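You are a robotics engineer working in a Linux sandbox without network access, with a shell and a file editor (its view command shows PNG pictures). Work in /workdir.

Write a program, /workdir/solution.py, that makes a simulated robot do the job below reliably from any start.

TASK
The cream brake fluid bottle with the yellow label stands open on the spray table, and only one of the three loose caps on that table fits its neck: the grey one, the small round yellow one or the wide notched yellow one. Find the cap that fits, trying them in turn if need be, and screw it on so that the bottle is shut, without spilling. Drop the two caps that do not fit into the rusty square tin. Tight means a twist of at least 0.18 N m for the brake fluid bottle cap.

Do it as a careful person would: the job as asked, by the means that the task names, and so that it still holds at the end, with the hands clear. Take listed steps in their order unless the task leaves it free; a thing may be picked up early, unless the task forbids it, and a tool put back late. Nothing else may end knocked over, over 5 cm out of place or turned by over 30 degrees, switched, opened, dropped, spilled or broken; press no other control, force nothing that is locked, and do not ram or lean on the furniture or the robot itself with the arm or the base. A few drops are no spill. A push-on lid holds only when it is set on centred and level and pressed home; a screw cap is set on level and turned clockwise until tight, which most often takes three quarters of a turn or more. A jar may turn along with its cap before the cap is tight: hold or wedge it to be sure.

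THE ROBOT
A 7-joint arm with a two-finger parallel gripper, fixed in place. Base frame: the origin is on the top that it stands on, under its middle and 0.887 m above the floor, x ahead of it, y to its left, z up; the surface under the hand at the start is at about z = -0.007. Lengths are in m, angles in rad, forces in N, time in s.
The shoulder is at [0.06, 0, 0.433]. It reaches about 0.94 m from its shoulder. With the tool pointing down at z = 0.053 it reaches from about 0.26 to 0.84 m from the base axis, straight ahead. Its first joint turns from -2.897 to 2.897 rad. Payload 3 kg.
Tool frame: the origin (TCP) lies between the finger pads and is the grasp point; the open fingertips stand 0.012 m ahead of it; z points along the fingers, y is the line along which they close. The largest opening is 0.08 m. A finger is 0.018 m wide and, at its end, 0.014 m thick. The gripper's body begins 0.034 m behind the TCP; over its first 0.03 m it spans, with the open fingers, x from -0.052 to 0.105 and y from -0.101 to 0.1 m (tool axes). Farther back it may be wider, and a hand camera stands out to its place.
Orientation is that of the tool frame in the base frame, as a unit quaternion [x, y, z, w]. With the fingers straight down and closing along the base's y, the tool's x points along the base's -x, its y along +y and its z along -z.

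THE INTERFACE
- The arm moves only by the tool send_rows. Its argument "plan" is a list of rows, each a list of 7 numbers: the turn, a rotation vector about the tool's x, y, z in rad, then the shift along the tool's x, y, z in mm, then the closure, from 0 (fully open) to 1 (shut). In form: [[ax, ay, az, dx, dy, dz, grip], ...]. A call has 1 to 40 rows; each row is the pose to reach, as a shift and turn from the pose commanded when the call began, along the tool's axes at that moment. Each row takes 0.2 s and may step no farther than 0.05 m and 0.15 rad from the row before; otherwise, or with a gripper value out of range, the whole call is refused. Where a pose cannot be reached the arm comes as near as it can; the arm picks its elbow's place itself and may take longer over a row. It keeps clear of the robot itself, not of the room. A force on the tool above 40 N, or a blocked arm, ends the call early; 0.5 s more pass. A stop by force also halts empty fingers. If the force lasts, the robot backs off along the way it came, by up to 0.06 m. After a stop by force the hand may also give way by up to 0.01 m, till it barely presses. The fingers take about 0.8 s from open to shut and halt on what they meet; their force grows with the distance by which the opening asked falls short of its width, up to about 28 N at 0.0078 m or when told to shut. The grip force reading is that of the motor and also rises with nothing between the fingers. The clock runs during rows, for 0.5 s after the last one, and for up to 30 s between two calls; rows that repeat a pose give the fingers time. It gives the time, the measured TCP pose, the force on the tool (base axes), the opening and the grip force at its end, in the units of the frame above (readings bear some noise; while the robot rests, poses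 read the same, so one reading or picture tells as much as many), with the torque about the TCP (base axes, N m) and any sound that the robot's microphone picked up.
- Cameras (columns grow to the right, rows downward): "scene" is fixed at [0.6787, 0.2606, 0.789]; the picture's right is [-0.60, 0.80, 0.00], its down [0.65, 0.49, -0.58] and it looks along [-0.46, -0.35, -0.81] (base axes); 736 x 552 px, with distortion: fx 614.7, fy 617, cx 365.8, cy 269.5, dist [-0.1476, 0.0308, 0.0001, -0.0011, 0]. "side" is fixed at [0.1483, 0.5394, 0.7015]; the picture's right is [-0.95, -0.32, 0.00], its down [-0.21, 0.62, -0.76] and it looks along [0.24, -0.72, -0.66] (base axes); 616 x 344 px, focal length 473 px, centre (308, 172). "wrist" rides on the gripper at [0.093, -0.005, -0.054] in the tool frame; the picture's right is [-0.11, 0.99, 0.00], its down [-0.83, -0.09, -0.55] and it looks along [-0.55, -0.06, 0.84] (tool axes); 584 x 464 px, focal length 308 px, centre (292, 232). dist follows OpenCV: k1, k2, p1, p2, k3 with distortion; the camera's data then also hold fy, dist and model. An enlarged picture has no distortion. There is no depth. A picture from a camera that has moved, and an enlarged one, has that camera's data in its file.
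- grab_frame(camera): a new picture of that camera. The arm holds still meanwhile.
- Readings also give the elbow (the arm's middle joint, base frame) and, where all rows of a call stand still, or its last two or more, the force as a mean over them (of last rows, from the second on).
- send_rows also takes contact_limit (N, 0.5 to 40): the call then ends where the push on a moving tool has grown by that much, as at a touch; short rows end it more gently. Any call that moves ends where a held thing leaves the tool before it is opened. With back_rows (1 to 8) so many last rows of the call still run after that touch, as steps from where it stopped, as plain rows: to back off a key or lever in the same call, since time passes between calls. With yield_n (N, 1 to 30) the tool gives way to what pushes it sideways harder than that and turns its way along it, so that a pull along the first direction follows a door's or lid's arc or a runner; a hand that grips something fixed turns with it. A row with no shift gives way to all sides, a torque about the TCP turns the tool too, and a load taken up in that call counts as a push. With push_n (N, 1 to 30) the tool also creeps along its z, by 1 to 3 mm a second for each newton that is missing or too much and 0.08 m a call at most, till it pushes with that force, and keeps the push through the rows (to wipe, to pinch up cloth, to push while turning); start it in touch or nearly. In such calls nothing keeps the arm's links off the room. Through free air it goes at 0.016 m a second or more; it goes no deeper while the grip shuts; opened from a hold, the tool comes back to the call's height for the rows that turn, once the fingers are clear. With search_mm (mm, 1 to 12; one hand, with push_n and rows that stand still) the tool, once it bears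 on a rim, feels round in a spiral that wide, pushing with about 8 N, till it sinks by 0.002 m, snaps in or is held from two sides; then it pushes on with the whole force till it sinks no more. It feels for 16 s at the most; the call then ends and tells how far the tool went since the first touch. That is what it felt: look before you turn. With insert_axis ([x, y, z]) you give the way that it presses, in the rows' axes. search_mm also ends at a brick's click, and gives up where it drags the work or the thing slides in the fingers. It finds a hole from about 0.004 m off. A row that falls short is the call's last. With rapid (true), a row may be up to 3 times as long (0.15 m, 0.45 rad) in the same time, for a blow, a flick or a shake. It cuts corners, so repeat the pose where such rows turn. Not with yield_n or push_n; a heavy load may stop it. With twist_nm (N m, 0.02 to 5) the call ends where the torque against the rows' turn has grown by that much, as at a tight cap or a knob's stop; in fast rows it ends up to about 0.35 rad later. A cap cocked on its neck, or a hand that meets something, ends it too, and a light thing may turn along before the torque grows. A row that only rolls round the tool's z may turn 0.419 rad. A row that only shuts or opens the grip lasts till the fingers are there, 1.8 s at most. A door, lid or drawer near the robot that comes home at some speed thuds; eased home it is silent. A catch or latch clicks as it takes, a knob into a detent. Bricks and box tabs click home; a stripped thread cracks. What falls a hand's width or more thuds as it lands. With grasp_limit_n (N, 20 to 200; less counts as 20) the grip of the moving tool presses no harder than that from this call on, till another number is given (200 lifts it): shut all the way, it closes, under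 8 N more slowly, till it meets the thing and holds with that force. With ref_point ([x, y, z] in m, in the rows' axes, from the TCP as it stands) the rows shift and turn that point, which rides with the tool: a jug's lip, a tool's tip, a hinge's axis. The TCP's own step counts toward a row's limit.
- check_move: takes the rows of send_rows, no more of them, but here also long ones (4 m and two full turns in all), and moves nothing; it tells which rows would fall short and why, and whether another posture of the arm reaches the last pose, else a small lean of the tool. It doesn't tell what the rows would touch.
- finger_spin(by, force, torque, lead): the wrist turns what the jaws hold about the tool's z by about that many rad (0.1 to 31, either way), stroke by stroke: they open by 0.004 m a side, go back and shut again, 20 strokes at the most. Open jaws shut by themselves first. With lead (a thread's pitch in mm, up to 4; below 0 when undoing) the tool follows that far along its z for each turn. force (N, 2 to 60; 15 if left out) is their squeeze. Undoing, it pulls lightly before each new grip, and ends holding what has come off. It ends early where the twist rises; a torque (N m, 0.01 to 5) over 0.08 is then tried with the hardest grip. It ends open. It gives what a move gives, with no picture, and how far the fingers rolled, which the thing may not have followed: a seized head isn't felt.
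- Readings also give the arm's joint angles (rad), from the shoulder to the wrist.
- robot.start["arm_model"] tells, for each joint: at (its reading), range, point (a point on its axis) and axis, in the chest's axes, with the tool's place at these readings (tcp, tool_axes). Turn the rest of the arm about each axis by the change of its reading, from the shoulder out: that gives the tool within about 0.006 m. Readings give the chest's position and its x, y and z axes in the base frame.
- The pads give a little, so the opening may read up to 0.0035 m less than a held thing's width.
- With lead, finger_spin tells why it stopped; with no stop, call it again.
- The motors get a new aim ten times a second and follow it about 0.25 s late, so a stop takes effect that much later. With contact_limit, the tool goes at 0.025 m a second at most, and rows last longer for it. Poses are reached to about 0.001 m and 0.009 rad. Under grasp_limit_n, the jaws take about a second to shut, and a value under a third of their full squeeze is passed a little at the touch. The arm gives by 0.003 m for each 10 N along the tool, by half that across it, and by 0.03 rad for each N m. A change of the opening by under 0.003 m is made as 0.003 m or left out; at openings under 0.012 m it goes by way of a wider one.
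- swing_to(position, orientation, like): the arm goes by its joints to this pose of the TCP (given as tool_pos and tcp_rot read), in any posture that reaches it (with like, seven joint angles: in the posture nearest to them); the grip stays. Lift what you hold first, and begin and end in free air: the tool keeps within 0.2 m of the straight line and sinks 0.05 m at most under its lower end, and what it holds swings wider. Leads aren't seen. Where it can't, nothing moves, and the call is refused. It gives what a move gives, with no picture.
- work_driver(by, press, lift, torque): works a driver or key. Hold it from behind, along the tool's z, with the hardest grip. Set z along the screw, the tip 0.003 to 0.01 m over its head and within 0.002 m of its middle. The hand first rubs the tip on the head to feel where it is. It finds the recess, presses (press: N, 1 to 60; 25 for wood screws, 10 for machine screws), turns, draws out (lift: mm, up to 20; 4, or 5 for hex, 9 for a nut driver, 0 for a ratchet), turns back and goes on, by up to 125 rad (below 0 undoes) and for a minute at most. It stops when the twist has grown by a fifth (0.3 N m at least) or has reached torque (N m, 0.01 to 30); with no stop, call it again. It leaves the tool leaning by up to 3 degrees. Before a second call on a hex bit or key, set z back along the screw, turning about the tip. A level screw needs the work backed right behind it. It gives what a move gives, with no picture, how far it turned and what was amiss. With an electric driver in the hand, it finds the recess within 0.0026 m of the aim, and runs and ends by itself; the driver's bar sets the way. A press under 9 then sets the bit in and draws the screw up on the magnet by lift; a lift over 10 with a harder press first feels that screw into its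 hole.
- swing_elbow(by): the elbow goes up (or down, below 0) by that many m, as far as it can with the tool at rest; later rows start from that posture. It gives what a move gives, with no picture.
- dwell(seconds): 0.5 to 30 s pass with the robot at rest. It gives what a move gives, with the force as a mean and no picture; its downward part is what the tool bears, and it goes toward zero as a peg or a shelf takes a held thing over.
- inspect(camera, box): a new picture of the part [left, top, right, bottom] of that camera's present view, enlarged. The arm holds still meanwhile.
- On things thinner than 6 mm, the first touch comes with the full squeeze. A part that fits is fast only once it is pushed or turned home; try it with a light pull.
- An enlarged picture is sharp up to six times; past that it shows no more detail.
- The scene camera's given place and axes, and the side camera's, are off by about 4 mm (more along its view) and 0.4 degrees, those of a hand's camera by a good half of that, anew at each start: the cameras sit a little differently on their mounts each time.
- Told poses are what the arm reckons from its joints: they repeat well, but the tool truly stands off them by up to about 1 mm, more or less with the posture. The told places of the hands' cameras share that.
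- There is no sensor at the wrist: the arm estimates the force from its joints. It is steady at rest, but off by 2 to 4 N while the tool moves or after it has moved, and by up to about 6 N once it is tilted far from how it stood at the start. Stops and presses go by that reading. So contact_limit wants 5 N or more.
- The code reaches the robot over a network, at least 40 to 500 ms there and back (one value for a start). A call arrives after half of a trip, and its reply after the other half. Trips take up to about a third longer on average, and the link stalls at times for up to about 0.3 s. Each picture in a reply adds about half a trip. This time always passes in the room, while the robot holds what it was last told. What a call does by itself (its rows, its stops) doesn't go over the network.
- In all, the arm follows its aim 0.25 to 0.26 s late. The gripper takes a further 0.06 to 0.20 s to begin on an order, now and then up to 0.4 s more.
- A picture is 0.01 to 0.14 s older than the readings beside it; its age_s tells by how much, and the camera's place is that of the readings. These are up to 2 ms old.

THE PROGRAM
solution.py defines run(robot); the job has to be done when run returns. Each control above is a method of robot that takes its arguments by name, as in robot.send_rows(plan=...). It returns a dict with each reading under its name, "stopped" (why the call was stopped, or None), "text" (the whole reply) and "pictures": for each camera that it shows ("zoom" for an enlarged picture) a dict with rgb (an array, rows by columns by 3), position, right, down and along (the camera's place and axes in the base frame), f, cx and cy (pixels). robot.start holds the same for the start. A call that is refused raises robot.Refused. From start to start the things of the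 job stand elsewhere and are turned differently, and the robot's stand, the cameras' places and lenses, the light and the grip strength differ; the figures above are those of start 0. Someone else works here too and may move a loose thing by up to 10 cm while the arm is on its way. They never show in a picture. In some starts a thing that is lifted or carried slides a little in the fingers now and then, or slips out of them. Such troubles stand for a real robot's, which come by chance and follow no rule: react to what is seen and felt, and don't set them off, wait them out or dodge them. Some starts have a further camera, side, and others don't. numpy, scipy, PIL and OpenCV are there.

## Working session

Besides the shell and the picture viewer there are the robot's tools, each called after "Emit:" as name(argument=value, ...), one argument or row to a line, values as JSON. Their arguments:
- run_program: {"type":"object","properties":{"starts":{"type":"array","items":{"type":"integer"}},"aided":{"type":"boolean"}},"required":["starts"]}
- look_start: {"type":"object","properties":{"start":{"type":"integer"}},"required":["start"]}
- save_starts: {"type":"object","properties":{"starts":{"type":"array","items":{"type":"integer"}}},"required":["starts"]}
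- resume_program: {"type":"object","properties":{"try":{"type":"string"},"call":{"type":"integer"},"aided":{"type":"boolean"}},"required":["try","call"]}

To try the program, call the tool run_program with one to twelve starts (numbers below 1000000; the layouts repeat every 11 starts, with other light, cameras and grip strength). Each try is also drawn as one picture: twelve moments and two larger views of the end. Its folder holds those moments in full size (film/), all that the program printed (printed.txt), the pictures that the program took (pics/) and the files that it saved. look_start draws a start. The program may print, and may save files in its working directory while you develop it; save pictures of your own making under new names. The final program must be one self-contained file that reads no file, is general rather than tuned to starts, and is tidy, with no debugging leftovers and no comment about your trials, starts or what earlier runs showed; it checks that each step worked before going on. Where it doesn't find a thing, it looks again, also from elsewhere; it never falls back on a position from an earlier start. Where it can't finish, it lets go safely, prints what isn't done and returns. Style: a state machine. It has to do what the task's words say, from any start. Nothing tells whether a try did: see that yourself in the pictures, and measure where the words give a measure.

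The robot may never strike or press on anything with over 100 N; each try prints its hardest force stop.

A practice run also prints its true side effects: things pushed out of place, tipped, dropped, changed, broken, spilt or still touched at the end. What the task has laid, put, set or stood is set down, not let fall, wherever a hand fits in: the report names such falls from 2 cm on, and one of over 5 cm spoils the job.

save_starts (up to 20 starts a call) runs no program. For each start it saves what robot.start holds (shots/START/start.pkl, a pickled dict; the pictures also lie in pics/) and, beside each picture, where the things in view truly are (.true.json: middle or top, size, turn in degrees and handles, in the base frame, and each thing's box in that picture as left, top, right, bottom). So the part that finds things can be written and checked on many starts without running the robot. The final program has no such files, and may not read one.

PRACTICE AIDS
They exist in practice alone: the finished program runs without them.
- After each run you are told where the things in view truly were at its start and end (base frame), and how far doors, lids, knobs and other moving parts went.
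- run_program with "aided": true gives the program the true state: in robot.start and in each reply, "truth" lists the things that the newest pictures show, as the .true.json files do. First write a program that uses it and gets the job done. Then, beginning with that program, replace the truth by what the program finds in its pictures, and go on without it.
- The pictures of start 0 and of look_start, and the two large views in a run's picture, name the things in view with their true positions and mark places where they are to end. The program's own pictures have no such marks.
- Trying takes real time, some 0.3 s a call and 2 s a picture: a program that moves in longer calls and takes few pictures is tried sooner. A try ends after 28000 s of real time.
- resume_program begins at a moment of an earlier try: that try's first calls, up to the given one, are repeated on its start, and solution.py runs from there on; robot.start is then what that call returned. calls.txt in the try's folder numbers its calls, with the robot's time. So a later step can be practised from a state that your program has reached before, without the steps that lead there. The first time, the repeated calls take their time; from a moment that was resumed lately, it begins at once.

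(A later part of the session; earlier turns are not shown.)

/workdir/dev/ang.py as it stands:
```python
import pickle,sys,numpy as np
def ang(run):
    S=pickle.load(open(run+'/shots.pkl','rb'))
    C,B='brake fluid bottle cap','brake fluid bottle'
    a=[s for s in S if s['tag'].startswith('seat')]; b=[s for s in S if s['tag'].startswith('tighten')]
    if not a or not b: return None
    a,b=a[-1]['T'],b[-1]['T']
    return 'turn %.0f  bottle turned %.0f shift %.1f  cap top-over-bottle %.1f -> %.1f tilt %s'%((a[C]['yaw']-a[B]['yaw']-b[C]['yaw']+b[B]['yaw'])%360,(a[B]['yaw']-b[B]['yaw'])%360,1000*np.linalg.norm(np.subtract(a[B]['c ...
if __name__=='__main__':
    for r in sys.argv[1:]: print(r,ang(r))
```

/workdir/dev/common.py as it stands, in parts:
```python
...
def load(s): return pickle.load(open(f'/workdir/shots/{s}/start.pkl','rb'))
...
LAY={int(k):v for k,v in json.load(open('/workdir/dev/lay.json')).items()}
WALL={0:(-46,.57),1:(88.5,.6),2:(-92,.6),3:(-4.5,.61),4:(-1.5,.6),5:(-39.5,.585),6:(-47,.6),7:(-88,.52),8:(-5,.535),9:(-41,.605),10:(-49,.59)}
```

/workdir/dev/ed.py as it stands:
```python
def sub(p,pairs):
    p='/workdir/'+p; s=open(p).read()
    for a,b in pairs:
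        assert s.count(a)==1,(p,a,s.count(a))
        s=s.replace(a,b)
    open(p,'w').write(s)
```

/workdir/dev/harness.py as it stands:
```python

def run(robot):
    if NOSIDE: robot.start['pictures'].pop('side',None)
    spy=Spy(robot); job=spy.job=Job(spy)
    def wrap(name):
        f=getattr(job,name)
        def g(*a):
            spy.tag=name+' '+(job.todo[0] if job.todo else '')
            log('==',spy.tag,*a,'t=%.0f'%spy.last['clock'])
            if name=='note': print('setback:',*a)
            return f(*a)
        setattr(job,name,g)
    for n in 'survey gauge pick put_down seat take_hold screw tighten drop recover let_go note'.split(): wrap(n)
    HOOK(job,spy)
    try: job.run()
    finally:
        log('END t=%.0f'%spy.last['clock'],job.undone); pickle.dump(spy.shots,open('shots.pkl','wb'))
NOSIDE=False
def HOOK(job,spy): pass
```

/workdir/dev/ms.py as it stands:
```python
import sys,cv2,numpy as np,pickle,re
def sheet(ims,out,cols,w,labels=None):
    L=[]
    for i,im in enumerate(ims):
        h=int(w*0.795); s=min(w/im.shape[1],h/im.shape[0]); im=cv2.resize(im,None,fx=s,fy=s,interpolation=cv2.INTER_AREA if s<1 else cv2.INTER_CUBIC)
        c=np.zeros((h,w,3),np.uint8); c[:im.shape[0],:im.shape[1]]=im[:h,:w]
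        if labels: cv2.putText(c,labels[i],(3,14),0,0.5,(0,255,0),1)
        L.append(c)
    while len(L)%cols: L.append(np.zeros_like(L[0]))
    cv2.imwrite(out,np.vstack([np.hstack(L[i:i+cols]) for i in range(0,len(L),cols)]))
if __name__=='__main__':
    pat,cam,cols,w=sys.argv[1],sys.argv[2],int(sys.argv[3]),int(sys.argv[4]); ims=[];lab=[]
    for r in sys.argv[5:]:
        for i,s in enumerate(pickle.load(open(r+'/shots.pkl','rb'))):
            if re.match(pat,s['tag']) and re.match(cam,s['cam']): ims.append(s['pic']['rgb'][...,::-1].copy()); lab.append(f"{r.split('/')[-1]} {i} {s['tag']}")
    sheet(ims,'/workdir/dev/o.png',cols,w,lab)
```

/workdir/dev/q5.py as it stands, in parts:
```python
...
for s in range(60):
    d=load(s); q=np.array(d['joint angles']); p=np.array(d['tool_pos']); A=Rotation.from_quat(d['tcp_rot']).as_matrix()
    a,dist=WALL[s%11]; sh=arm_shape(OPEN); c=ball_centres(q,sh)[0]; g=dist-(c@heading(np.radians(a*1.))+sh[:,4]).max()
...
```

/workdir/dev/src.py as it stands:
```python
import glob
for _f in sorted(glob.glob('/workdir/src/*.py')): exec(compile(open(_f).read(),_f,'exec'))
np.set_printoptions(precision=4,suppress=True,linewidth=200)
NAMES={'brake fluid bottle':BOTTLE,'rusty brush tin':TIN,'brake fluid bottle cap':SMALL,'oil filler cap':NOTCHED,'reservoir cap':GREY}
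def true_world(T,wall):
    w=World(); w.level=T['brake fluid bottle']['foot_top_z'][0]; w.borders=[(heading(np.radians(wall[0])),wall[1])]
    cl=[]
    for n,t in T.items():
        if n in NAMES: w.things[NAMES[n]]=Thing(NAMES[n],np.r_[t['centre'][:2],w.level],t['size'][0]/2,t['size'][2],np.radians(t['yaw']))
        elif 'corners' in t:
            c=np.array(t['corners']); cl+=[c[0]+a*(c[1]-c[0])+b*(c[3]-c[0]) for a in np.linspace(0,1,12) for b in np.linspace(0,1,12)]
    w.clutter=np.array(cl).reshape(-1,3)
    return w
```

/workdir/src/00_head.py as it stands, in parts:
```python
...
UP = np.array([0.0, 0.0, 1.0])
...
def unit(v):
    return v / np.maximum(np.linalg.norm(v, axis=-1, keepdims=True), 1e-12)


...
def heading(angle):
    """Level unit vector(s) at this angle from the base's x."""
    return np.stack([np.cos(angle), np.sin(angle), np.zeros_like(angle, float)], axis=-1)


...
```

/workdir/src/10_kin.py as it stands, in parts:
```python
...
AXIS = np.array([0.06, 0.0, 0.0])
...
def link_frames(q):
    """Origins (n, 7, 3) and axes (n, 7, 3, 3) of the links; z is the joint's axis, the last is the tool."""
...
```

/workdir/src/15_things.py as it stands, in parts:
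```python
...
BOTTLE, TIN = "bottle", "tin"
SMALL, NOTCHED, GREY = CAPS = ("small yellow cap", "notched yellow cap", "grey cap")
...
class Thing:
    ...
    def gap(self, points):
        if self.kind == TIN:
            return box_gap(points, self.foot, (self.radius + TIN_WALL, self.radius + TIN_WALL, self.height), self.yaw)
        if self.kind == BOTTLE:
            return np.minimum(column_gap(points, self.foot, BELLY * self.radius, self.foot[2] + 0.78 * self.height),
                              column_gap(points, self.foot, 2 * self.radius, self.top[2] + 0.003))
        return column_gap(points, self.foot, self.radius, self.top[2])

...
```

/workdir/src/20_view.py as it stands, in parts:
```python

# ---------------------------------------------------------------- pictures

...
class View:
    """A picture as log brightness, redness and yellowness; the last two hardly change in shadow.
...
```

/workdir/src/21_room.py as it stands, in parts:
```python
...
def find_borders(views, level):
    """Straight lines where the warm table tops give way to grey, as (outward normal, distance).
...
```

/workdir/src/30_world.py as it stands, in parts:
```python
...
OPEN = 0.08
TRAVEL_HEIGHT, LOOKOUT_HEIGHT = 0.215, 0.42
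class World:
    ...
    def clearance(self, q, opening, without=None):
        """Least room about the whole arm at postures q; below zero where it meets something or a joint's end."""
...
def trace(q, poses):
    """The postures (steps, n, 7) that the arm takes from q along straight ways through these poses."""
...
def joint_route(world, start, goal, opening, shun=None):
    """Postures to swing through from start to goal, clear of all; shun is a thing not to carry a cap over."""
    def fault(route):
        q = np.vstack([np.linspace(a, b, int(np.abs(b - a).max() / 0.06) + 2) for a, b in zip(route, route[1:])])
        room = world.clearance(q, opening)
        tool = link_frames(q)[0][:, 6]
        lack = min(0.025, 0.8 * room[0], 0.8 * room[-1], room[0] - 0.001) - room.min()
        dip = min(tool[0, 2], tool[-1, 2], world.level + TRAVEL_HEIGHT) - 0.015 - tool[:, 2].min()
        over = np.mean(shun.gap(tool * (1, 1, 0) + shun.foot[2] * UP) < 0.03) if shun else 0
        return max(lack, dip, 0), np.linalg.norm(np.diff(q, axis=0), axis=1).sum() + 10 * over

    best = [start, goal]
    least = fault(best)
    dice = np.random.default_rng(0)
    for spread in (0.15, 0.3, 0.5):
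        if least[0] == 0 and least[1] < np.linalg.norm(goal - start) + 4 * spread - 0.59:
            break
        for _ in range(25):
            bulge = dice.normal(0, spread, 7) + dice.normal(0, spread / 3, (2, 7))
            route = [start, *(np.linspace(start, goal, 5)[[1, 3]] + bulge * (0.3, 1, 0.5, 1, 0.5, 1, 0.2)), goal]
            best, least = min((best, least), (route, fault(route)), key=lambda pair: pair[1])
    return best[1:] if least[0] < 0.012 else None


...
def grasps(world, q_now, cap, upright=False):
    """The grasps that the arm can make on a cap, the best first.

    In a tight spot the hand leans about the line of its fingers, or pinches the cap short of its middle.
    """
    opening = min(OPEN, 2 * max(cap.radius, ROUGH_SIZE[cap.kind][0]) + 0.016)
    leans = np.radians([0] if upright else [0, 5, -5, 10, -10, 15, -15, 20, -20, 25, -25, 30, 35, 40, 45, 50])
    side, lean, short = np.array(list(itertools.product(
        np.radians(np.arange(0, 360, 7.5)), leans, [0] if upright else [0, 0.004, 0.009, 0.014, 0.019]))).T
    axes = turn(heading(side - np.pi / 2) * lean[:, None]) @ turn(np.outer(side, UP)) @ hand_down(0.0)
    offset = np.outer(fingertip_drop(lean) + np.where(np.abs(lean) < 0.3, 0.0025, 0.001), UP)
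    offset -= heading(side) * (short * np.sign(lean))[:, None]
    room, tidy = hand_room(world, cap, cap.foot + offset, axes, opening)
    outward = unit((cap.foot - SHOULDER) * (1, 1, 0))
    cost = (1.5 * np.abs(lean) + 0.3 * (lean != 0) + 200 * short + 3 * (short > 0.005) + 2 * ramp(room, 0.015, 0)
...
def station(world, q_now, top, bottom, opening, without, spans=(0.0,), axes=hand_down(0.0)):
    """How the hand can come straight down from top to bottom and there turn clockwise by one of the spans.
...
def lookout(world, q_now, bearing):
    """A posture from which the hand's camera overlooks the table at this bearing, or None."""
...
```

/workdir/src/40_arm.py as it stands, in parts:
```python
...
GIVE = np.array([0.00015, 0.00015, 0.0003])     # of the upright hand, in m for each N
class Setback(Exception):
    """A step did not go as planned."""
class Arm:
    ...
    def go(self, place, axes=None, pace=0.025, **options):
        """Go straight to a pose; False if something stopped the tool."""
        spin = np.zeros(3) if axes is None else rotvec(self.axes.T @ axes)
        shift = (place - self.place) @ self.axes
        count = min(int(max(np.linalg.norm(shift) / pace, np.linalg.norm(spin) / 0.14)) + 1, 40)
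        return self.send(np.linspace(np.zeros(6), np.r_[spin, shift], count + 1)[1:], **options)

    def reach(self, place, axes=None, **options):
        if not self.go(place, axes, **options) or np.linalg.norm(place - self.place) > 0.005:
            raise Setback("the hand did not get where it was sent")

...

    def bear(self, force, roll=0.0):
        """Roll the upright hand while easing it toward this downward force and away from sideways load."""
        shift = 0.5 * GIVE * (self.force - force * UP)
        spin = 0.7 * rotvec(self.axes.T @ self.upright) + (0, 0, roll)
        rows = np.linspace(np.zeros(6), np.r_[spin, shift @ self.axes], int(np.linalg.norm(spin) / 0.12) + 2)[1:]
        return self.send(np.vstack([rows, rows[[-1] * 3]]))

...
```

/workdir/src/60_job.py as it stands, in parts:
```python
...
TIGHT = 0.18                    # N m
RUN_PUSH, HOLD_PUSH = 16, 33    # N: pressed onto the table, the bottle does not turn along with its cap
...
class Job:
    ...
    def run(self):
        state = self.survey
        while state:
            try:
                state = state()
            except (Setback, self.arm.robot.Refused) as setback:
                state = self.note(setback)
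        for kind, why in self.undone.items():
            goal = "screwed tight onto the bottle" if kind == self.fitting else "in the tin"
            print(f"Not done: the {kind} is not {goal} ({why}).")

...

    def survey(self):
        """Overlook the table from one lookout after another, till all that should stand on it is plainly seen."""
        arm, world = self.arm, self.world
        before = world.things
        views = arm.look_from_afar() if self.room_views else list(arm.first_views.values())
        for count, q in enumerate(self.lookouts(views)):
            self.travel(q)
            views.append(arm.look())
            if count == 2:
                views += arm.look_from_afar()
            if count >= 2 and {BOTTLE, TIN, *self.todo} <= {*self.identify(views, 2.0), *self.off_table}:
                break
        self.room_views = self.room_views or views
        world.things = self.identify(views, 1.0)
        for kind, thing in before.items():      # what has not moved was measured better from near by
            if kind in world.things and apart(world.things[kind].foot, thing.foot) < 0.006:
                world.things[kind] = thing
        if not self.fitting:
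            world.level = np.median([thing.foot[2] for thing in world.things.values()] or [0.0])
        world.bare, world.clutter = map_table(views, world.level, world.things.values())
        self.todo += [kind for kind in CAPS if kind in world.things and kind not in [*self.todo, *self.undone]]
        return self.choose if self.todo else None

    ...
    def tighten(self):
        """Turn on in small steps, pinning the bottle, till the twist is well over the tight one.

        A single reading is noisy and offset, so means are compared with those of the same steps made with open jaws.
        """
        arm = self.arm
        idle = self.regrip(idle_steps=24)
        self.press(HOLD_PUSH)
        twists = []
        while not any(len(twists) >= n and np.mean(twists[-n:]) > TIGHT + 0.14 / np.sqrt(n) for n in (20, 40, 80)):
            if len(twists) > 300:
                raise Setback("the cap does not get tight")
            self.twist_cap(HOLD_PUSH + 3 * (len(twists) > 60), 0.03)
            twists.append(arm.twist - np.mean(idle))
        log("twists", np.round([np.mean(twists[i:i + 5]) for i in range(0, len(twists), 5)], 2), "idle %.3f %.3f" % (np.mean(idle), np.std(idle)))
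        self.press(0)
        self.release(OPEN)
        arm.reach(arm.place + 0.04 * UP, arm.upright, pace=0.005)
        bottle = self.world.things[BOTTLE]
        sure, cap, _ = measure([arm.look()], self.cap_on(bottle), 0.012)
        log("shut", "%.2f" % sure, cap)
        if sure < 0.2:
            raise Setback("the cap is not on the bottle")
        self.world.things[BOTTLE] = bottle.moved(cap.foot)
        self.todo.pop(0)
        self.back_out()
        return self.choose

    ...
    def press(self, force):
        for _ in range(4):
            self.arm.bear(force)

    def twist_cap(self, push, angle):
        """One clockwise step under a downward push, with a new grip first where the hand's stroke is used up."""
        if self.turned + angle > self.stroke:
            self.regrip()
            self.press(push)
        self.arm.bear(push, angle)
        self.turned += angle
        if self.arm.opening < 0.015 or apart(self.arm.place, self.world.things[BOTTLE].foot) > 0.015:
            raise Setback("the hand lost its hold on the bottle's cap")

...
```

```bash
cd /workdir && cat > dev/p8.py <<'E'
from data import *
from common import load,WALL
from multiprocessing import Pool
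def one(s):
    d=load(s); q=np.array(d['joint angles']); V=[View(c,p,q,d['opening']) for c,p in d['pictures'].items()]
    out=[]
    for vs in (V,[v for v in V if v.camera!='side'])[:len(V)-1]:
        b=find_borders(vs,0.0); L=find_borders.info if not b else find_borders.info[0]
        a,dist=WALL[s%11]
        out.append((round(L,2),)+((round((np.degrees(np.arctan2(*b[0][0][1::-1]))-a+180)%360-180),round(1000*(b[0][1]-dist)),[(round((np.degrees(np.arctan2(*n[1::-1]))-a+180)%360-180),round(float(x),2)) for n,x in b[1:]]) if b else ()))
    home=np.degrees(np.arctan2(*(np.array(d['tool_pos'])-AXIS)[1::-1]))-WALL[s%11][0]
    return s,s%11,round(home),out
with Pool(2) as p:
    for r in sorted(p.map(one,range(60)),key=lambda r:r[1]): print(str(r).replace('np.float64',''))
E
python3 dev/p8.py
```

```text
(0, 0, 34, [((0.85), -1, -5, []), ((0.78), 0, 5, [])])
(11, 0, 7, [((0.78), -1, -5, [(90, 0.69)]), ((0.71), 1, 5, [(90, 0.68)])])
(22, 0, -8, [((0.63), -2, -5, [(88, 0.68), (-92, 0.35)]), ((0.63), -2, -5, [(-92, 0.35)])])
(33, 0, 62, [((0.83), 0, 5, [(90, 0.68)]), ((0.66), -1, -5, [(89, 0.68)])])
(44, 0, -1, [((0.79), -1, -5, [(90, 0.68), (-90, 0.34)]), ((0.79), -1, -5, [(-90, 0.34)])])
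(55, 0, 22, [((0.77), -1, -5, [(-90, 0.34)]), ((0.75), -1, -5, [])])
(1, 1, -21, [((0.45), 0, -5, [(-90, 0.69)]), ((0.5), 0, -5, [(-90, 0.69)])])
(12, 1, -58, [((0.25), 1, -15, [(-89, 0.57)]), ((0.24), -90, 95, [])])
(23, 1, -82, [((1.14), 0, -5, [(-90, 0.7)]), ((0.37), 0, -5, [(-90, 0.7)])])
(34, 1, 2, [((0.63), 0, -5, []), ((0.66), 0, -5, [(-90, 0.7)])])
(45, 1, -81, [((0.85), 0, -5, [(-90, 0.7)]), ((0.33), -91, 85, [(-1, 0.6)])])
(56, 1, -1, [((0.72), 0, -5, [(90, 0.28), (-90, 0.69)]), ((0.76), 0, -5, [(-90, 0.69)])])
(2, 2, 29, [((0.61), 0, -5, [(90, 0.69), (-90, 0.33)]), ((0.61), 0, -5, [(90, 0.69), (-90, 0.33)])])
(13, 2, 62, [((0.67), 0, -5, [(90, 0.69)]), ((0.59), 0, -5, [(90, 0.69)])])
(24, 2, 4, [((0.49), 1, 5, []), ((0.49), 1, 5, [])])
(35, 2, 1, [((0.6), -2, -5, []), ((0.6), -2, -5, [])])
(46, 2, 70, [((0.65), 1, 5, [(90, 0.68)]), ((0.69), 1, 5, [(90, 0.68)])])
(57, 2, 71, [((0.9), 0, -5, [(90, 0.68)]), ((0.76), 0, -5, [(90, 0.69)])])
(3, 3, 76, [((0.82), -2, -15, [(88, 0.7)]), ((0.78), 0, -5, [(90, 0.7)])])
(14, 3, -3, [((0.65), 0, -15, []), ((0.65), 0, -15, [])])
(25, 3, -19, [((0.83), 0, -5, [(-90, 0.34)]), ((0.78), 0, -5, [(-90, 0.33)])])
(36, 3, 32, [((0.93), 0, -15, []), ((0.96), 0, -15, [])])
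(47, 3, 68, [((0.82), -1, -15, []), ((0.67), -2, -15, [])])
(58, 3, 33, [((0.85), 0, -5, [(90, 0.7), (-90, 0.34)]), ((0.85), 0, -5, [(-90, 0.34)])])
(4, 4, 3, [((0.87), 0, -5, [(90, 0.71), (-90, 0.3)]), ((0.91), 0, -5, [(-90, 0.3)])])
(15, 4, 90, [((1.01), 0, -5, [(-90, 0.31)]), ((0.88), 1, -5, [(-89, 0.32)])])
(26, 4, 73, [((1.08), 0, -5, []), ((1.02), 0, -5, [])])
(37, 4, 80, [((0.99), 0, -5, [(-90, 0.31)]), ((0.87), 0, -5, [(-90, 0.31)])])
(48, 4, 88, [((0.63), 0, -5, []), ((0.62), 0, -5, [])])
(59, 4, 10, [((0.9), 0, -5, []), ((0.9), 0, -5, [])])
(5, 5, 45, [((0.79), -1, -10, []), ((0.83), -1, -10, [])])
(16, 5, 6, [((0.64), -1, 0, []), ((0.85), -1, 0, [])])
(27, 5, 69, [((0.72), -1, -10, [(89, 0.71)]), ((0.71), -2, -20, [])])
(38, 5, 67, [((0.92), 0, 0, [(90, 0.71)]), ((0.8), 0, 0, [(90, 0.71)])])
(49, 5, 0, [((0.84), 0, 0, []), ((0.61), 0, 0, [(90, 0.69)])])
(6, 6, -13, [((0.7), 0, -5, [(-90, 0.32)]), ((0.73), 0, -5, [(-90, 0.32)])])
(17, 6, 8, [((0.76), 0, -5, [(90, 0.72), (-90, 0.3)]), ((0.76), 0, -5, [(-90, 0.3)])])
(28, 6, 67, [((0.74), -2, -15, []), ((0.76), 0, -5, [(90, 0.72)])])
(39, 6, -1, [((0.75), 0, -15, [(-90, 0.3)]), ((0.6), 0, -5, [])])
(50, 6, 70, [((0.37), -16, -55, []), ((0.38), -16, -55, [])])
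(7, 7, 68, [((0.83), -2, -5, []), ((0.63), -2, -5, [(88, 0.74)])])
(18, 7, 91, [((0.63), 0, -5, []), ((0.34), -2, -15, [(88, 0.74)])])
(29, 7, 46, [((0.68), 1, 15, []), ((0.71), 1, 15, [])])
(40, 7, 98, [((0.79), 0, -5, [(90, 0.74)]), ((0.32), 1, -5, [])])
(51, 7, 86, [((0.99), 0, 5, [(90, 0.74), (-90, 0.29)]), ((0.43), -2, -15, [(88, 0.74)])])
(8, 8, 86, [((0.57), 0, -10, [(-90, 0.27)]), ((0.44), -5, 20, [(-95, 0.25)])])
(19, 8, 111, [((0.96), 0, 0, [(-90, 0.29)]), ((0.77), 0, 0, [(-90, 0.29)])])
(30, 8, 17, [((0.65), 0, -10, []), ((0.86), 0, -10, [])])
(41, 8, 101, [((0.78), 0, 0, [(90, 0.74), (-89, 0.29)]), ((0.81), 1, 0, [(-89, 0.3)])])
(52, 8, 26, [((0.8), 0, 0, [(-89, 0.28)]), ((0.92), 0, 0, [(-90, 0.28)])])
(9, 9, 26, [((0.95), 0, -10, [(90, 0.71)]), ((0.95), 0, -10, [])])
(20, 9, 42, [((0.85), 0, -10, []), ((0.81), 0, -10, [])])
(31, 9, 84, [((1.1), 0, 0, [(-90, 0.31)]), ((0.81), 0, 0, [(-90, 0.31)])])
(42, 9, 89, [((1.03), 0, 0, [(90, 0.72), (-90, 0.33)]), ((0.8), 0, 0, [(-90, 0.33)])])
(53, 9, 62, [((0.95), 0, -10, [(90, 0.71)]), ((0.73), 0, -10, [(90, 0.71)])])
(10, 10, 88, [((0.78), 0, -5, [(-90, 0.3)]), ((0.44), 0, -5, [])])
(21, 10, 82, [((0.7), 0, 5, [(90, 0.73)]), ((0.23), -1, -5, [])])
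(32, 10, 37, [((0.79), 0, 5, []), ((0.73), 0, 5, [])])
(43, 10, 44, [((0.81), 2, 15, []), ((0.84), 1, 15, [])])
(54, 10, 19, [((0.8), 0, 5, [(-90, 0.3)]), ((0.75), 0, 5, [])])
```

```bash
cd /workdir && python3 - <<'E'
import sys,re; sys.path.insert(0,'dev')
from ed import sub
sub('src/30_world.py',[
("""    best = [start, goal]
    least = fault(best)
    dice = np.random.default_rng(0)
    for spread in (0.15, 0.3, 0.5):
        if least[0] == 0 and least[1] < np.linalg.norm(goal - start) + 4 * spread - 0.59:
            break
        for _ in range(25):
            bulge = dice.normal(0, spread, 7) + dice.normal(0, spread / 3, (2, 7))
            route = [start, *(np.linspace(start, goal, 5)[[1, 3]] + bulge * (0.3, 1, 0.5, 1, 0.5, 1, 0.2)), goal]
            best, least = min((best, least), (route, fault(route)), key=lambda pair: pair[1])
    return best[1:] if least[0] < 0.012 else None
""","""    best = np.linspace(start, goal, 5)[[0, 1, 3, 4]]
    least = fault(best)
    if not any(least[:2]):
        return [goal]
    dice = np.random.default_rng(0)
    for spread in np.tile((0.06, 0.12, 0.25), 50):
        route = best.copy()
        route[1:3] += (dice.normal(0, spread, 7) + dice.normal(0, spread / 2, (2, 7))) * (0.5, 1, 0.5, 1, 0.5, 1, 1)
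        best, least = min((best, least), (route, fault(route)), key=lambda pair: pair[1])
        if not any(least[:2]):
            break
    return best[1:] if least[0] < 0.012 else None
"""),
("""        over = np.mean(shun.gap(tool * (1, 1, 0) + shun.foot[2] * UP) < 0.03) if shun else 0
        return max(lack, dip, 0), np.linalg.norm(np.diff(q, axis=0), axis=1).sum() + 10 * over
""","""        beside = shun.gap(tool * (1, 1, 0) + shun.foot[2] * UP) if shun else np.ones(1)
        return max(lack, dip, 0), min(0.03, beside[0], beside[-1]) - min(0.03, beside.min())
"""),
("    if not any(least[:2]):\n        return [goal]","    if not any(least):\n        return [goal]"),
("        if not any(least[:2]):\n            break","        if not any(least):\n            break"),
])
sub('src/40_arm.py',[
("np.linalg.norm(place - self.place) > 0.005:","np.linalg.norm(place - self.place) > 0.008:"),
("""    def bear(self, force, roll=0.0):
        \"\"\"Roll the upright hand while easing it toward this downward force and away from sideways load.\"\"\"
        shift = 0.5 * GIVE * (self.force - force * UP)
""","""    def bear(self, force, anchor, roll=0.0):
        \"\"\"Roll the upright hand while easing it toward this downward force and, near the anchor, out of side loads.\"\"\"
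        shift = 0.4 * GIVE * (self.force - force * UP) + 0.08 * (anchor - self.place) * (1, 1, 0)
"""),
])
sub('src/60_job.py',[
("        state = self.survey\n        while state:","        state = self.draw_in\n        while state:"),
("""    def survey(self):
""","""    def draw_in(self):
        \"\"\"Bring the hand in without turning it, for it may start right by the wall.\"\"\"
        arm = self.arm
        inside = AXIS + 0.32 * unit((arm.place - AXIS) * (1, 1, 0)) + LOOKOUT_HEIGHT * UP
        way = trace(arm.q, [(inside, arm.axes)])[:, 0]
        free = np.logical_and.accumulate(self.world.clearance(way[1:], OPEN) > 0)
        arm.go(link_frames(way[free.sum()])[0][0, 6])
        return self.survey

    def survey(self):
"""),
("""        for _ in range(4):
            self.arm.bear(force)
""","""        for _ in range(5):
            self.arm.bear(force, self.world.things[BOTTLE].foot)
"""),
("        self.arm.bear(push, angle)\n","        self.arm.bear(push, self.world.things[BOTTLE].foot, angle)\n"),
("""        twists = []
        while not any(len(twists) >= n and np.mean(twists[-n:]) > TIGHT + 0.14 / np.sqrt(n) for n in (20, 40, 80)):
            if len(twists) > 300:
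                raise Setback("the cap does not get tight")
            self.twist_cap(HOLD_PUSH + 3 * (len(twists) > 60), 0.03)
            twists.append(arm.twist - np.mean(idle))
""","""        twists = []
        for _ in range(200):
            self.twist_cap(HOLD_PUSH, 0.03)
            if arm.force[2] > 0.85 * HOLD_PUSH:
                twists.append(arm.twist - np.mean(idle))
            if any(len(twists) >= n and np.mean(twists[-n:]) > TIGHT + 0.6 / n for n in (20, 30, 40, 60)):
                break
        else:
            raise Setback("the cap does not get tight")
"""),
("        arm.reach(arm.place + 0.04 * UP, arm.upright, pace=0.005)\n        bottle =","        arm.go(arm.place + 0.04 * UP, arm.upright, pace=0.005)\n        bottle ="),
])
sub('dev/harness.py',[("'survey gauge","'draw_in survey gauge")])
E
cat > dev/q6.py <<'E'
from data import *
from common import LAY,WALL
from multiprocessing import Pool
def one(L):
    T=LAY[L]; w=true_world(T,WALL[L]); w.borders.append((heading(np.radians(WALL[L][0]-90.)),0.69 if L==1 else 0.3))
    q0=np.array([0.077, -0.269, -0.288, 2.585, -0.105, 0.819, -0.129])
    Q={}
    for b in range(-108,109,36):
        q0[0]=np.radians(b); q=lookout(w,q0,np.radians(b))
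        if q is not None: Q['L%d'%b]=q
    for k,t in w.things.items():
        q0[0]=np.arctan2(*(t.foot-AXIS)[1::-1])
        if k in CAPS: Q[k[:4]]=next(grasps(w,q0,t)).entry
        else: Q[k]=station(w,q0,t.top+0.09*UP,t.top,OPEN,k,np.radians([180,120,90,60]) if k==BOTTLE else (0,))[0]
    bad=[];via=0;t0=time.time();mx=0
    for a,b in itertools.combinations(Q,2):
        r=joint_route(w,Q[a],Q[b],OPEN,w.things[TIN] if {a,b}=={'smal','bottle'} else None)
        if r is None: bad.append((a,b))
        elif len(r)>1: via+=1; mx=max(mx,np.abs(r[:2]-np.linspace(Q[a],Q[b],5)[[1,3]]).max())
    return L,len(Q),via,round(mx,2),bad,round(time.time()-t0)
with Pool(2) as p:
    for r in p.imap(one,range(11)): print(r)
E
OMP_NUM_THREADS=1 python3 dev/q6.py
```

```text
(no output)
```

```bash
cd /workdir && OMP_NUM_THREADS=1 python3 dev/q6.py; echo rc $?; cat dev/q6.py | head -3
```

```text
rc 0
from data import *
from common import LAY,WALL
from multiprocessing import Pool
```

```bash
cd /workdir && sed -i 's/        if k in CAPS: Q\[k\[:4\]\]=next(grasps(w,q0,t)).entry/        if k in CAPS:\n            g=next(grasps(w,q0,t),None)\n            if g is None: print(L,k,"no grasp",t.measures)\n            else: Q[k[:4]]=g.entry/' dev/q6.py && sed -i "s/t\['size'\]\[0\]\/2,t\['size'\]\[2\]/ROUGH_SIZE[NAMES[n]][0],t['size'][2]/" dev/src.py && OMP_NUM_THREADS=1 python3 dev/q6.py
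```

```text
(0, 12, 29, np.float64(0.87), [], 6)
(1, 12, 3, np.float64(0.26), [], 0)
(2, 12, 12, np.float64(0.75), [], 2)
(3, 11, 25, np.float64(1.46), [('L-108', 'tin')], 8)
(4, 12, 31, np.float64(1.26), [('L-108', 'notc')], 13)
(5, 12, 20, np.float64(0.83), [], 2)
(6, 12, 10, np.float64(0.65), [], 1)
(7, 12, 14, np.float64(1.14), [], 3)
(8, 12, 36, np.float64(1.1), [('L-108', 'bottle'), ('L-108', 'tin'), ('L-108', 'smal'), ('L-72', 'tin'), ('L-72', 'smal')], 21)
(9, 12, 13, np.float64(0.85), [], 1)
(10, 12, 12, np.float64(0.65), [], 1)
```

```bash
cd /workdir && cat > dev/q7.py <<'E'
from data import *
from common import LAY,WALL
from multiprocessing import Pool
def one(L):
    out={}
    rng=np.random.default_rng(L)
    for it in range(8):
        T=LAY[L]; w=true_world(T,WALL[L]); w.borders.append((heading(np.radians(WALL[L][0]-90.)),0.69 if L==1 else 0.29))
        for t in w.things.values(): t.foot=t.foot+np.r_[rng.normal(0,0.0015,2),0]
        w.things[TIN].radius+=rng.uniform(0,0.002)
        q0=np.array([0.077, -0.269, -0.288, 2.585, -0.105, 0.819, -0.129])
        for k in CAPS:
            t=w.things[k]; q0[0]=np.arctan2(*(t.foot-AXIS)[1::-1]); t0=time.time()
            g=next(itertools.chain(grasps(w,q0,t,True) if k==SMALL else [],grasps(w,q0,t)),None)
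            out.setdefault(k[:4],[]).append('NONE' if g is None else '%d/%d'%(round(np.degrees(g.lean)),round(1000*np.hypot(*g.offset[:2]))))
    return L,{k:' '.join(v) for k,v in out.items() if set(v)!={'0/0'}}
with Pool(2) as p:
    for r in p.imap(one,range(11)): print(r)
E
OMP_NUM_THREADS=1 python3 dev/q7.py
```

```text
(0, {'notc': '-25/0 -25/0 -25/0 -25/0 -25/0 -25/0 -25/0 -25/0'})
(1, {'grey': '-15/0 -10/0 -10/0 -10/0 -15/0 -15/0 -10/0 -10/0'})
(2, {})
(3, {'grey': '50/0 50/0 50/0 50/0 50/0 50/0 50/0 50/0'})
(4, {'grey': '45/0 45/0 45/0 45/0 45/0 45/0 45/0 50/0'})
(5, {'grey': '-10/0 -10/0 -10/0 -10/0 -10/0 -10/0 -10/0 -10/0'})
(6, {})
(7, {})
(8, {'grey': '50/14 50/14 50/14 50/9 50/14 50/9 50/14 50/14'})
(9, {})
(10, {'notc': '-10/0 -5/0 -10/0 -5/0 -5/0 -10/0 -10/0 0/0'})
```

```bash
cd /workdir && python3 - <<'E'
import sys,re; sys.path.insert(0,'dev')
from ed import sub
sub('src/30_world.py',[("else [0, 5, -5, 10, -10, 15, -15, 20, -20, 25, -25, 30, 35, 40, 45, 50])","else range(-30, 55, 5))")])
E
./build
```

```text
1394 solution.py
```

Emit:
run_program(
  starts=[22,28,27,29,30,32,33,34,35,36,37,49],
  aided=true,
)

```text
start 22: the program ran to its end; ended at 461 s after 295 calls; force stops 1, the hardest at 41 N; side effects: none; picture: runs/033_start22/film.png
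truly, at the start (base frame, m): brake fluid bottle middle [0.391, -0.054, 0.066], turned 56.0 degrees; reservoir cap middle [0.279, -0.032, 0.0], turned 11.0 degrees; rusty brush tin middle [0.492, 0.033, 0.056], turned 50.0 degrees; oil filler cap middle [0.421, 0.113, 0.003], turned 17.0 degrees; primer foam pad middle [0.302, -0.345, 0.011]; waxing sponge middle [0.446, -0.206, 0.011]; brake fluid bottle cap middle [0.261, -0.124, 0.0], turned 10.0 degrees
truly, at the end (base frame, m): brake fluid bottle middle [0.389, -0.054, 0.066], turned 32.0 degrees; reservoir cap middle [0.495, 0.026, 0.015], turned -98.0 degrees; rusty brush tin middle [0.492, 0.033, 0.056], turned 50.0 degrees
truly, parts that move: spray table right drawer slides from 0 (shut) to 336 (open) mm: 0 at the start, 0 to 0 on the way, 0 at the end
setback: the hand did not get where it was sent

start 28: the program ran to its end; ended at 367 s after 255 calls; force stops 1, the hardest at 44 N; side effects: none; picture: runs/033_start28/film.png
truly, at the start (base frame, m): brake fluid bottle middle [0.34, -0.146, 0.066], turned 61.0 degrees; reservoir cap middle [0.208, -0.197, 0.0], turned -12.0 degrees; rusty brush tin middle [0.539, 0.003, 0.056], turned 124.0 degrees; oil filler cap middle [0.359, 0.069, 0.003], turned 67.0 degrees; sanding block middle [0.609, -0.111, 0.008], turned -161.0 degrees
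truly, at the end (base frame, m): brake fluid bottle middle [0.336, -0.146, 0.066], turned 37.0 degrees; reservoir cap middle [0.513, -0.036, 0.021], turned -73.0 degrees; rusty brush tin middle [0.539, 0.003, 0.056], turned 124.0 degrees; oil filler cap middle [0.536, 0.007, 0.005], turned 46.0 degrees

start 27: the program ran to its end; ended at 372 s after 268 calls; force stops 0; side effects: none; picture: runs/033_start27/film.png
truly, at the start (base frame, m): brake fluid bottle middle [0.485, -0.046, 0.064], turned 164.0 degrees; reservoir cap middle [0.334, -0.009, -0.002], turned 19.0 degrees; rusty brush tin middle [0.352, 0.131, 0.054], turned -31.0 degrees; oil filler cap middle [0.485, 0.251, 0.001], turned -169.0 degrees
truly, at the end (base frame, m): brake fluid bottle middle [0.482, -0.045, 0.064], turned 151.0 degrees; rusty brush tin middle [0.352, 0.131, 0.054], turned -31.0 degrees; oil filler cap middle [0.37, 0.14, 0.003], turned 167.0 degrees
truly, parts that move: infrared lamp timer turns from 0 (shut) to 270 (open) degrees: -0 at the start, -0 to -0 on the way, -0 at the end
setback: the notched yellow cap is not where it was

start 29: the program ran to its end; ended at 403 s after 307 calls; force stops 0; side effects: none; picture: runs/033_start29/film.png
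truly, at the start (base frame, m): brake fluid bottle middle [0.448, -0.285, 0.068], turned -83.0 degrees; reservoir cap middle [0.277, -0.153, 0.002], turned -41.0 degrees; rusty brush tin middle [0.49, -0.016, 0.058], turned 104.0 degrees; oil filler cap middle [0.294, 0.035, 0.005], turned 7.0 degrees; brake fluid bottle cap middle [0.301, -0.254, 0.002], turned -43.0 degrees; waxing sponge middle [0.245, -0.406, 0.013]
truly, at the end (base frame, m): brake fluid bottle middle [0.446, -0.284, 0.068], turned -121.0 degrees; reservoir cap middle [0.518, -0.027, 0.023], turned -67.0 degrees; rusty brush tin middle [0.558, -0.01, 0.058], turned 104.0 degrees; oil filler cap middle [0.552, -0.014, 0.007], turned -6.0 degrees; brake fluid bottle cap middle [0.446, -0.284, 0.137], turned 87.0 degrees; waxing sponge middle [0.245, -0.406, 0.013]
truly, parts that move: spray table right drawer slides from 0 (shut) to 336 (open) mm: 0 at the start, 0 to 0 on the way, 0 at the end
setback: the tin has been moved

start 30: the program ran to its end; ended at 345 s after 259 calls; force stops 2, the hardest at 51 N; side effects: none; picture: runs/033_start30/film.png
truly, at the start (base frame, m): brake fluid bottle middle [0.093, 0.317, 0.066], turned 137.0 degrees; reservoir cap middle [0.16, 0.038, 0.001], turned 10.0 degrees; rusty brush tin middle [0.263, 0.346, 0.056], turned 99.0 degrees; oil filler cap middle [0.156, 0.49, 0.004], turned 64.0 degrees; primer foam pad middle [0.42, -0.002, 0.011]; waxing sponge middle [0.437, 0.197, 0.011]; brake fluid bottle cap middle [0.281, 0.006, 0.001], turned -46.0 degrees; sanding block middle [0.396, 0.342, 0.009], turned -80.0 degrees
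truly, at the end (base frame, m): brake fluid bottle middle [0.094, 0.315, 0.066], turned 120.0 degrees; reservoir cap middle [0.284, 0.361, 0.003], turned -1.0 degrees; rusty brush tin middle [0.263, 0.346, 0.056], turned 99.0 degrees; oil filler cap middle [0.244, 0.328, 0.006], turned 34.0 degrees; brake fluid bottle cap middle [0.094, 0.315, 0.136], turned -91.0 degrees
truly, parts that move: infrared lamp head turns from 0 (shut) to 65 (open) degrees: 65 at the start, 65 to 65 on the way, 65 at the end
setback: the hand did not get where it was sent

start 32: the program ran to its end; ended at 323 s after 254 calls; force stops 0; side effects: none; picture: runs/033_start32/film.png
truly, at the start (base frame, m): brake fluid bottle middle [0.485, 0.016, 0.068], turned 45.0 degrees; reservoir cap middle [0.243, -0.121, 0.002], turned -82.0 degrees; rusty brush tin middle [0.428, 0.182, 0.058], turned -38.0 degrees; oil filler cap middle [0.36, 0.063, 0.005], turned 13.0 degrees; waxing sponge middle [0.488, -0.217, 0.013]; brake fluid bottle cap middle [0.242, -0.203, 0.002], turned -20.0 degrees
truly, at the end (base frame, m): brake fluid bottle middle [0.483, 0.016, 0.068], turned 19.0 degrees; reservoir cap middle [0.462, 0.189, 0.022], turned 142.0 degrees; rusty brush tin middle [0.428, 0.182, 0.058], turned -38.0 degrees; oil filler cap middle [0.454, 0.155, 0.024], turned 44.0 degrees

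start 33: the program ran to its end; ended at 358 s after 257 calls; force stops 0; side effects: none; picture: runs/033_start33/film.png
truly, at the start (base frame, m): brake fluid bottle middle [0.391, -0.054, 0.066], turned 56.0 degrees; reservoir cap middle [0.279, -0.032, 0.0], turned 11.0 degrees; rusty brush tin middle [0.492, 0.033, 0.056], turned 50.0 degrees; oil filler cap middle [0.421, 0.113, 0.003], turned 17.0 degrees
truly, at the end (base frame, m): brake fluid bottle middle [0.39, -0.053, 0.066], turned 42.0 degrees; reservoir cap middle [0.542, 0.027, 0.022], turned -122.0 degrees; rusty brush tin middle [0.492, 0.033, 0.056], turned 50.0 degrees; oil filler cap middle [0.492, 0.038, 0.005], turned -34.0 degrees; brake fluid bottle cap middle [0.39, -0.053, 0.136], turned 132.0 degrees

start 34: the program ran to its end; ended at 452 s after 311 calls; force stops 0; side effects: none; picture: runs/033_start34/film.png
truly, at the start (base frame, m): brake fluid bottle middle [0.42, 0.241, 0.07], turned -95.0 degrees; reservoir cap middle [0.332, 0.285, 0.005], turned 123.0 degrees; rusty brush tin middle [0.027, 0.31, 0.06], turned -42.0 degrees; oil filler cap middle [0.25, 0.209, 0.008], turned 154.0 degrees
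truly, at the end (base frame, m): brake fluid bottle middle [0.418, 0.239, 0.07], turned -111.0 degrees; reservoir cap middle [0.029, 0.292, 0.021], turned 159.0 degrees; rusty brush tin middle [0.027, 0.31, 0.06], turned -42.0 degrees
truly, parts that move: spray table right drawer slides from 0 (shut) to 336 (open) mm: 0 at the start, 0 to 0 on the way, 0 at the end
setback: the notched yellow cap is not where it was
setback: the cap slipped out of the fingers

start 35: the program ran to its end; ended at 384 s after 260 calls; force stops 0; side effects: none; picture: runs/033_start35/film.png
truly, at the start (base frame, m): brake fluid bottle middle [0.19, -0.23, 0.072], turned 47.0 degrees; reservoir cap middle [0.022, -0.218, 0.007], turned -91.0 degrees; rusty brush tin middle [0.439, -0.324, 0.062], turned -35.0 degrees; oil filler cap middle [0.369, -0.043, 0.01], turned -11.0 degrees; brake fluid bottle cap middle [0.027, -0.349, 0.007], turned -101.0 degrees
truly, at the end (base frame, m): brake fluid bottle middle [0.192, -0.229, 0.072], turned 30.0 degrees; reservoir cap middle [0.424, -0.292, 0.028], turned 131.0 degrees; rusty brush tin middle [0.439, -0.324, 0.062], turned -35.0 degrees; oil filler cap middle [0.439, -0.331, 0.028], turned -21.0 degrees; brake fluid bottle cap middle [0.192, -0.229, 0.142], turned 163.0 degrees
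truly, parts that move: infrared lamp timer turns from 0 (shut) to 270 (open) degrees: -0 at the start, -0 to -0 on the way, -0 at the end

start 36: the program ran to its end; ended at 442 s after 267 calls; force stops 0; side effects: none; picture: runs/033_start36/film.png
truly, at the start (base frame, m): brake fluid bottle middle [0.343, 0.085, 0.07], turned 113.0 degrees; reservoir cap middle [0.186, -0.022, 0.005], turned -45.0 degrees; rusty brush tin middle [0.18, 0.338, 0.06], turned -144.0 degrees; oil filler cap middle [0.323, 0.195, 0.008], turned -99.0 degrees; waxing sponge middle [0.5, 0.149, 0.015]; brake fluid bottle cap middle [0.273, -0.014, 0.005], turned -64.0 degrees
truly, at the end (base frame, m): brake fluid bottle middle [0.342, 0.086, 0.07], turned 88.0 degrees; reservoir cap middle [0.208, 0.35, 0.019], turned 109.0 degrees; rusty brush tin middle [0.18, 0.338, 0.06], turned -144.0 degrees; oil filler cap middle [0.177, 0.338, 0.01], turned -70.0 degrees
truly, parts that move: curing oven door turns from 0 (shut) to 105 (open) degrees: 0 at the start, 0 to 0 on the way, 0 at the end

start 37: the program ran to its end; ended at 360 s after 245 calls; force stops 0; side effects: none; picture: runs/033_start37/film.png
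truly, at the start (base frame, m): brake fluid bottle middle [0.375, 0.271, 0.067], turned 128.0 degrees; reservoir cap middle [0.156, 0.187, 0.001], turned -45.0 degrees; rusty brush tin middle [0.212, 0.526, 0.057], turned -140.0 degrees; oil filler cap middle [0.229, 0.321, 0.004], turned 116.0 degrees
truly, at the end (base frame, m): brake fluid bottle middle [0.373, 0.269, 0.067], turned 122.0 degrees; reservoir cap middle [0.216, 0.574, 0.017], turned -8.0 degrees; rusty brush tin middle [0.212, 0.526, 0.057], turned -140.0 degrees; oil filler cap middle [0.212, 0.522, 0.006], turned 126.0 degrees
truly, parts that move: infrared lamp timer turns from 0 (shut) to 270 (open) degrees: -0 at the start, -0 to -0 on the way, -0 at the end

start 49: the program ran to its end; ended at 371 s after 273 calls; force stops 0; side effects: none; picture: runs/033_start49/film.png
truly, at the start (base frame, m): brake fluid bottle middle [0.485, -0.046, 0.064], turned 164.0 degrees; reservoir cap middle [0.334, -0.009, -0.002], turned 19.0 degrees; rusty brush tin middle [0.352, 0.131, 0.054], turned -31.0 degrees; oil filler cap middle [0.485, 0.251, 0.001], turned -169.0 degrees; primer foam pad middle [0.372, -0.3, 0.009]; waxing sponge middle [0.499, -0.145, 0.009]; brake fluid bottle cap middle [0.38, -0.063, -0.002], turned -23.0 degrees
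truly, at the end (base frame, m): brake fluid bottle middle [0.483, -0.045, 0.064], turned 156.0 degrees; reservoir cap middle [0.328, 0.097, 0.019], turned 174.0 degrees; rusty brush tin middle [0.351, 0.131, 0.054], turned -31.0 degrees; oil filler cap middle [0.36, 0.144, 0.003], turned -127.0 degrees
truly, parts that move: infrared lamp timer turns from 0 (shut) to 270 (open) degrees: -0 at the start, -0 to -0 on the way, -0 at the end; spray table left drawer slides from 0 (shut) to 336 (open) mm: 0 at the start, 0 to 0 on the way, 0 at the end
setback: the notched yellow cap is not where it was
setback: the cap slipped out of the fingers
```

```bash
cd /workdir; ls; ls runs | tail -15; python3 dev/ang.py runs/033*; wc -l src/*.py
```

```text
build
dev
pics
runs
shots
solution.py
src
start0
032_start28
032_start31
032_start7
033_start22
033_start27
033_start28
033_start29
033_start30
033_start32
033_start33
033_start34
033_start35
033_start36
033_start37
033_start49
runs/033_start22 turn 265  bottle turned 24 shift 2.2  cap top-over-bottle 73.0 -> 70.0 tilt 0
runs/033_start27 turn 265  bottle turned 13 shift 3.2  cap top-over-bottle 72.0 -> 69.0 tilt 0
runs/033_start28 turn 268  bottle turned 24 shift 5.1  cap top-over-bottle 73.0 -> 70.0 tilt 0
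runs/033_start29 turn 265  bottle turned 38 shift 2.2  cap top-over-bottle 72.0 -> 69.0 tilt 0
runs/033_start30 turn 268  bottle turned 18 shift 2.0  cap top-over-bottle 73.0 -> 70.0 tilt 0
runs/033_start32 turn 270  bottle turned 25 shift 2.0  cap top-over-bottle 73.0 -> 70.0 tilt 0
runs/033_start33 turn 270  bottle turned 14 shift 1.0  cap top-over-bottle 73.0 -> 70.0 tilt 0
runs/033_start34 turn 264  bottle turned 16 shift 3.0  cap top-over-bottle 72.0 -> 70.0 tilt 0
runs/033_start35 turn 266  bottle turned 17 shift 2.2  cap top-over-bottle 73.0 -> 70.0 tilt 0
runs/033_start36 turn 265  bottle turned 26 shift 1.4  cap top-over-bottle 73.0 -> 70.0 tilt 0
runs/033_start37 turn 270  bottle turned 6 shift 3.2  cap top-over-bottle 73.0 -> 70.0 tilt 0
runs/033_start49 turn 268  bottle turned 8 shift 2.0  cap top-over-bottle 72.0 -> 69.0 tilt 0
   50 src/00_head.py
   84 src/10_kin.py
   67 src/11_shape.py
   53 src/15_things.py
  102 src/20_view.py
   53 src/21_room.py
  129 src/22_find.py
  202 src/30_world.py
  105 src/40_arm.py
  501 src/60_job.py
 1346 total
```

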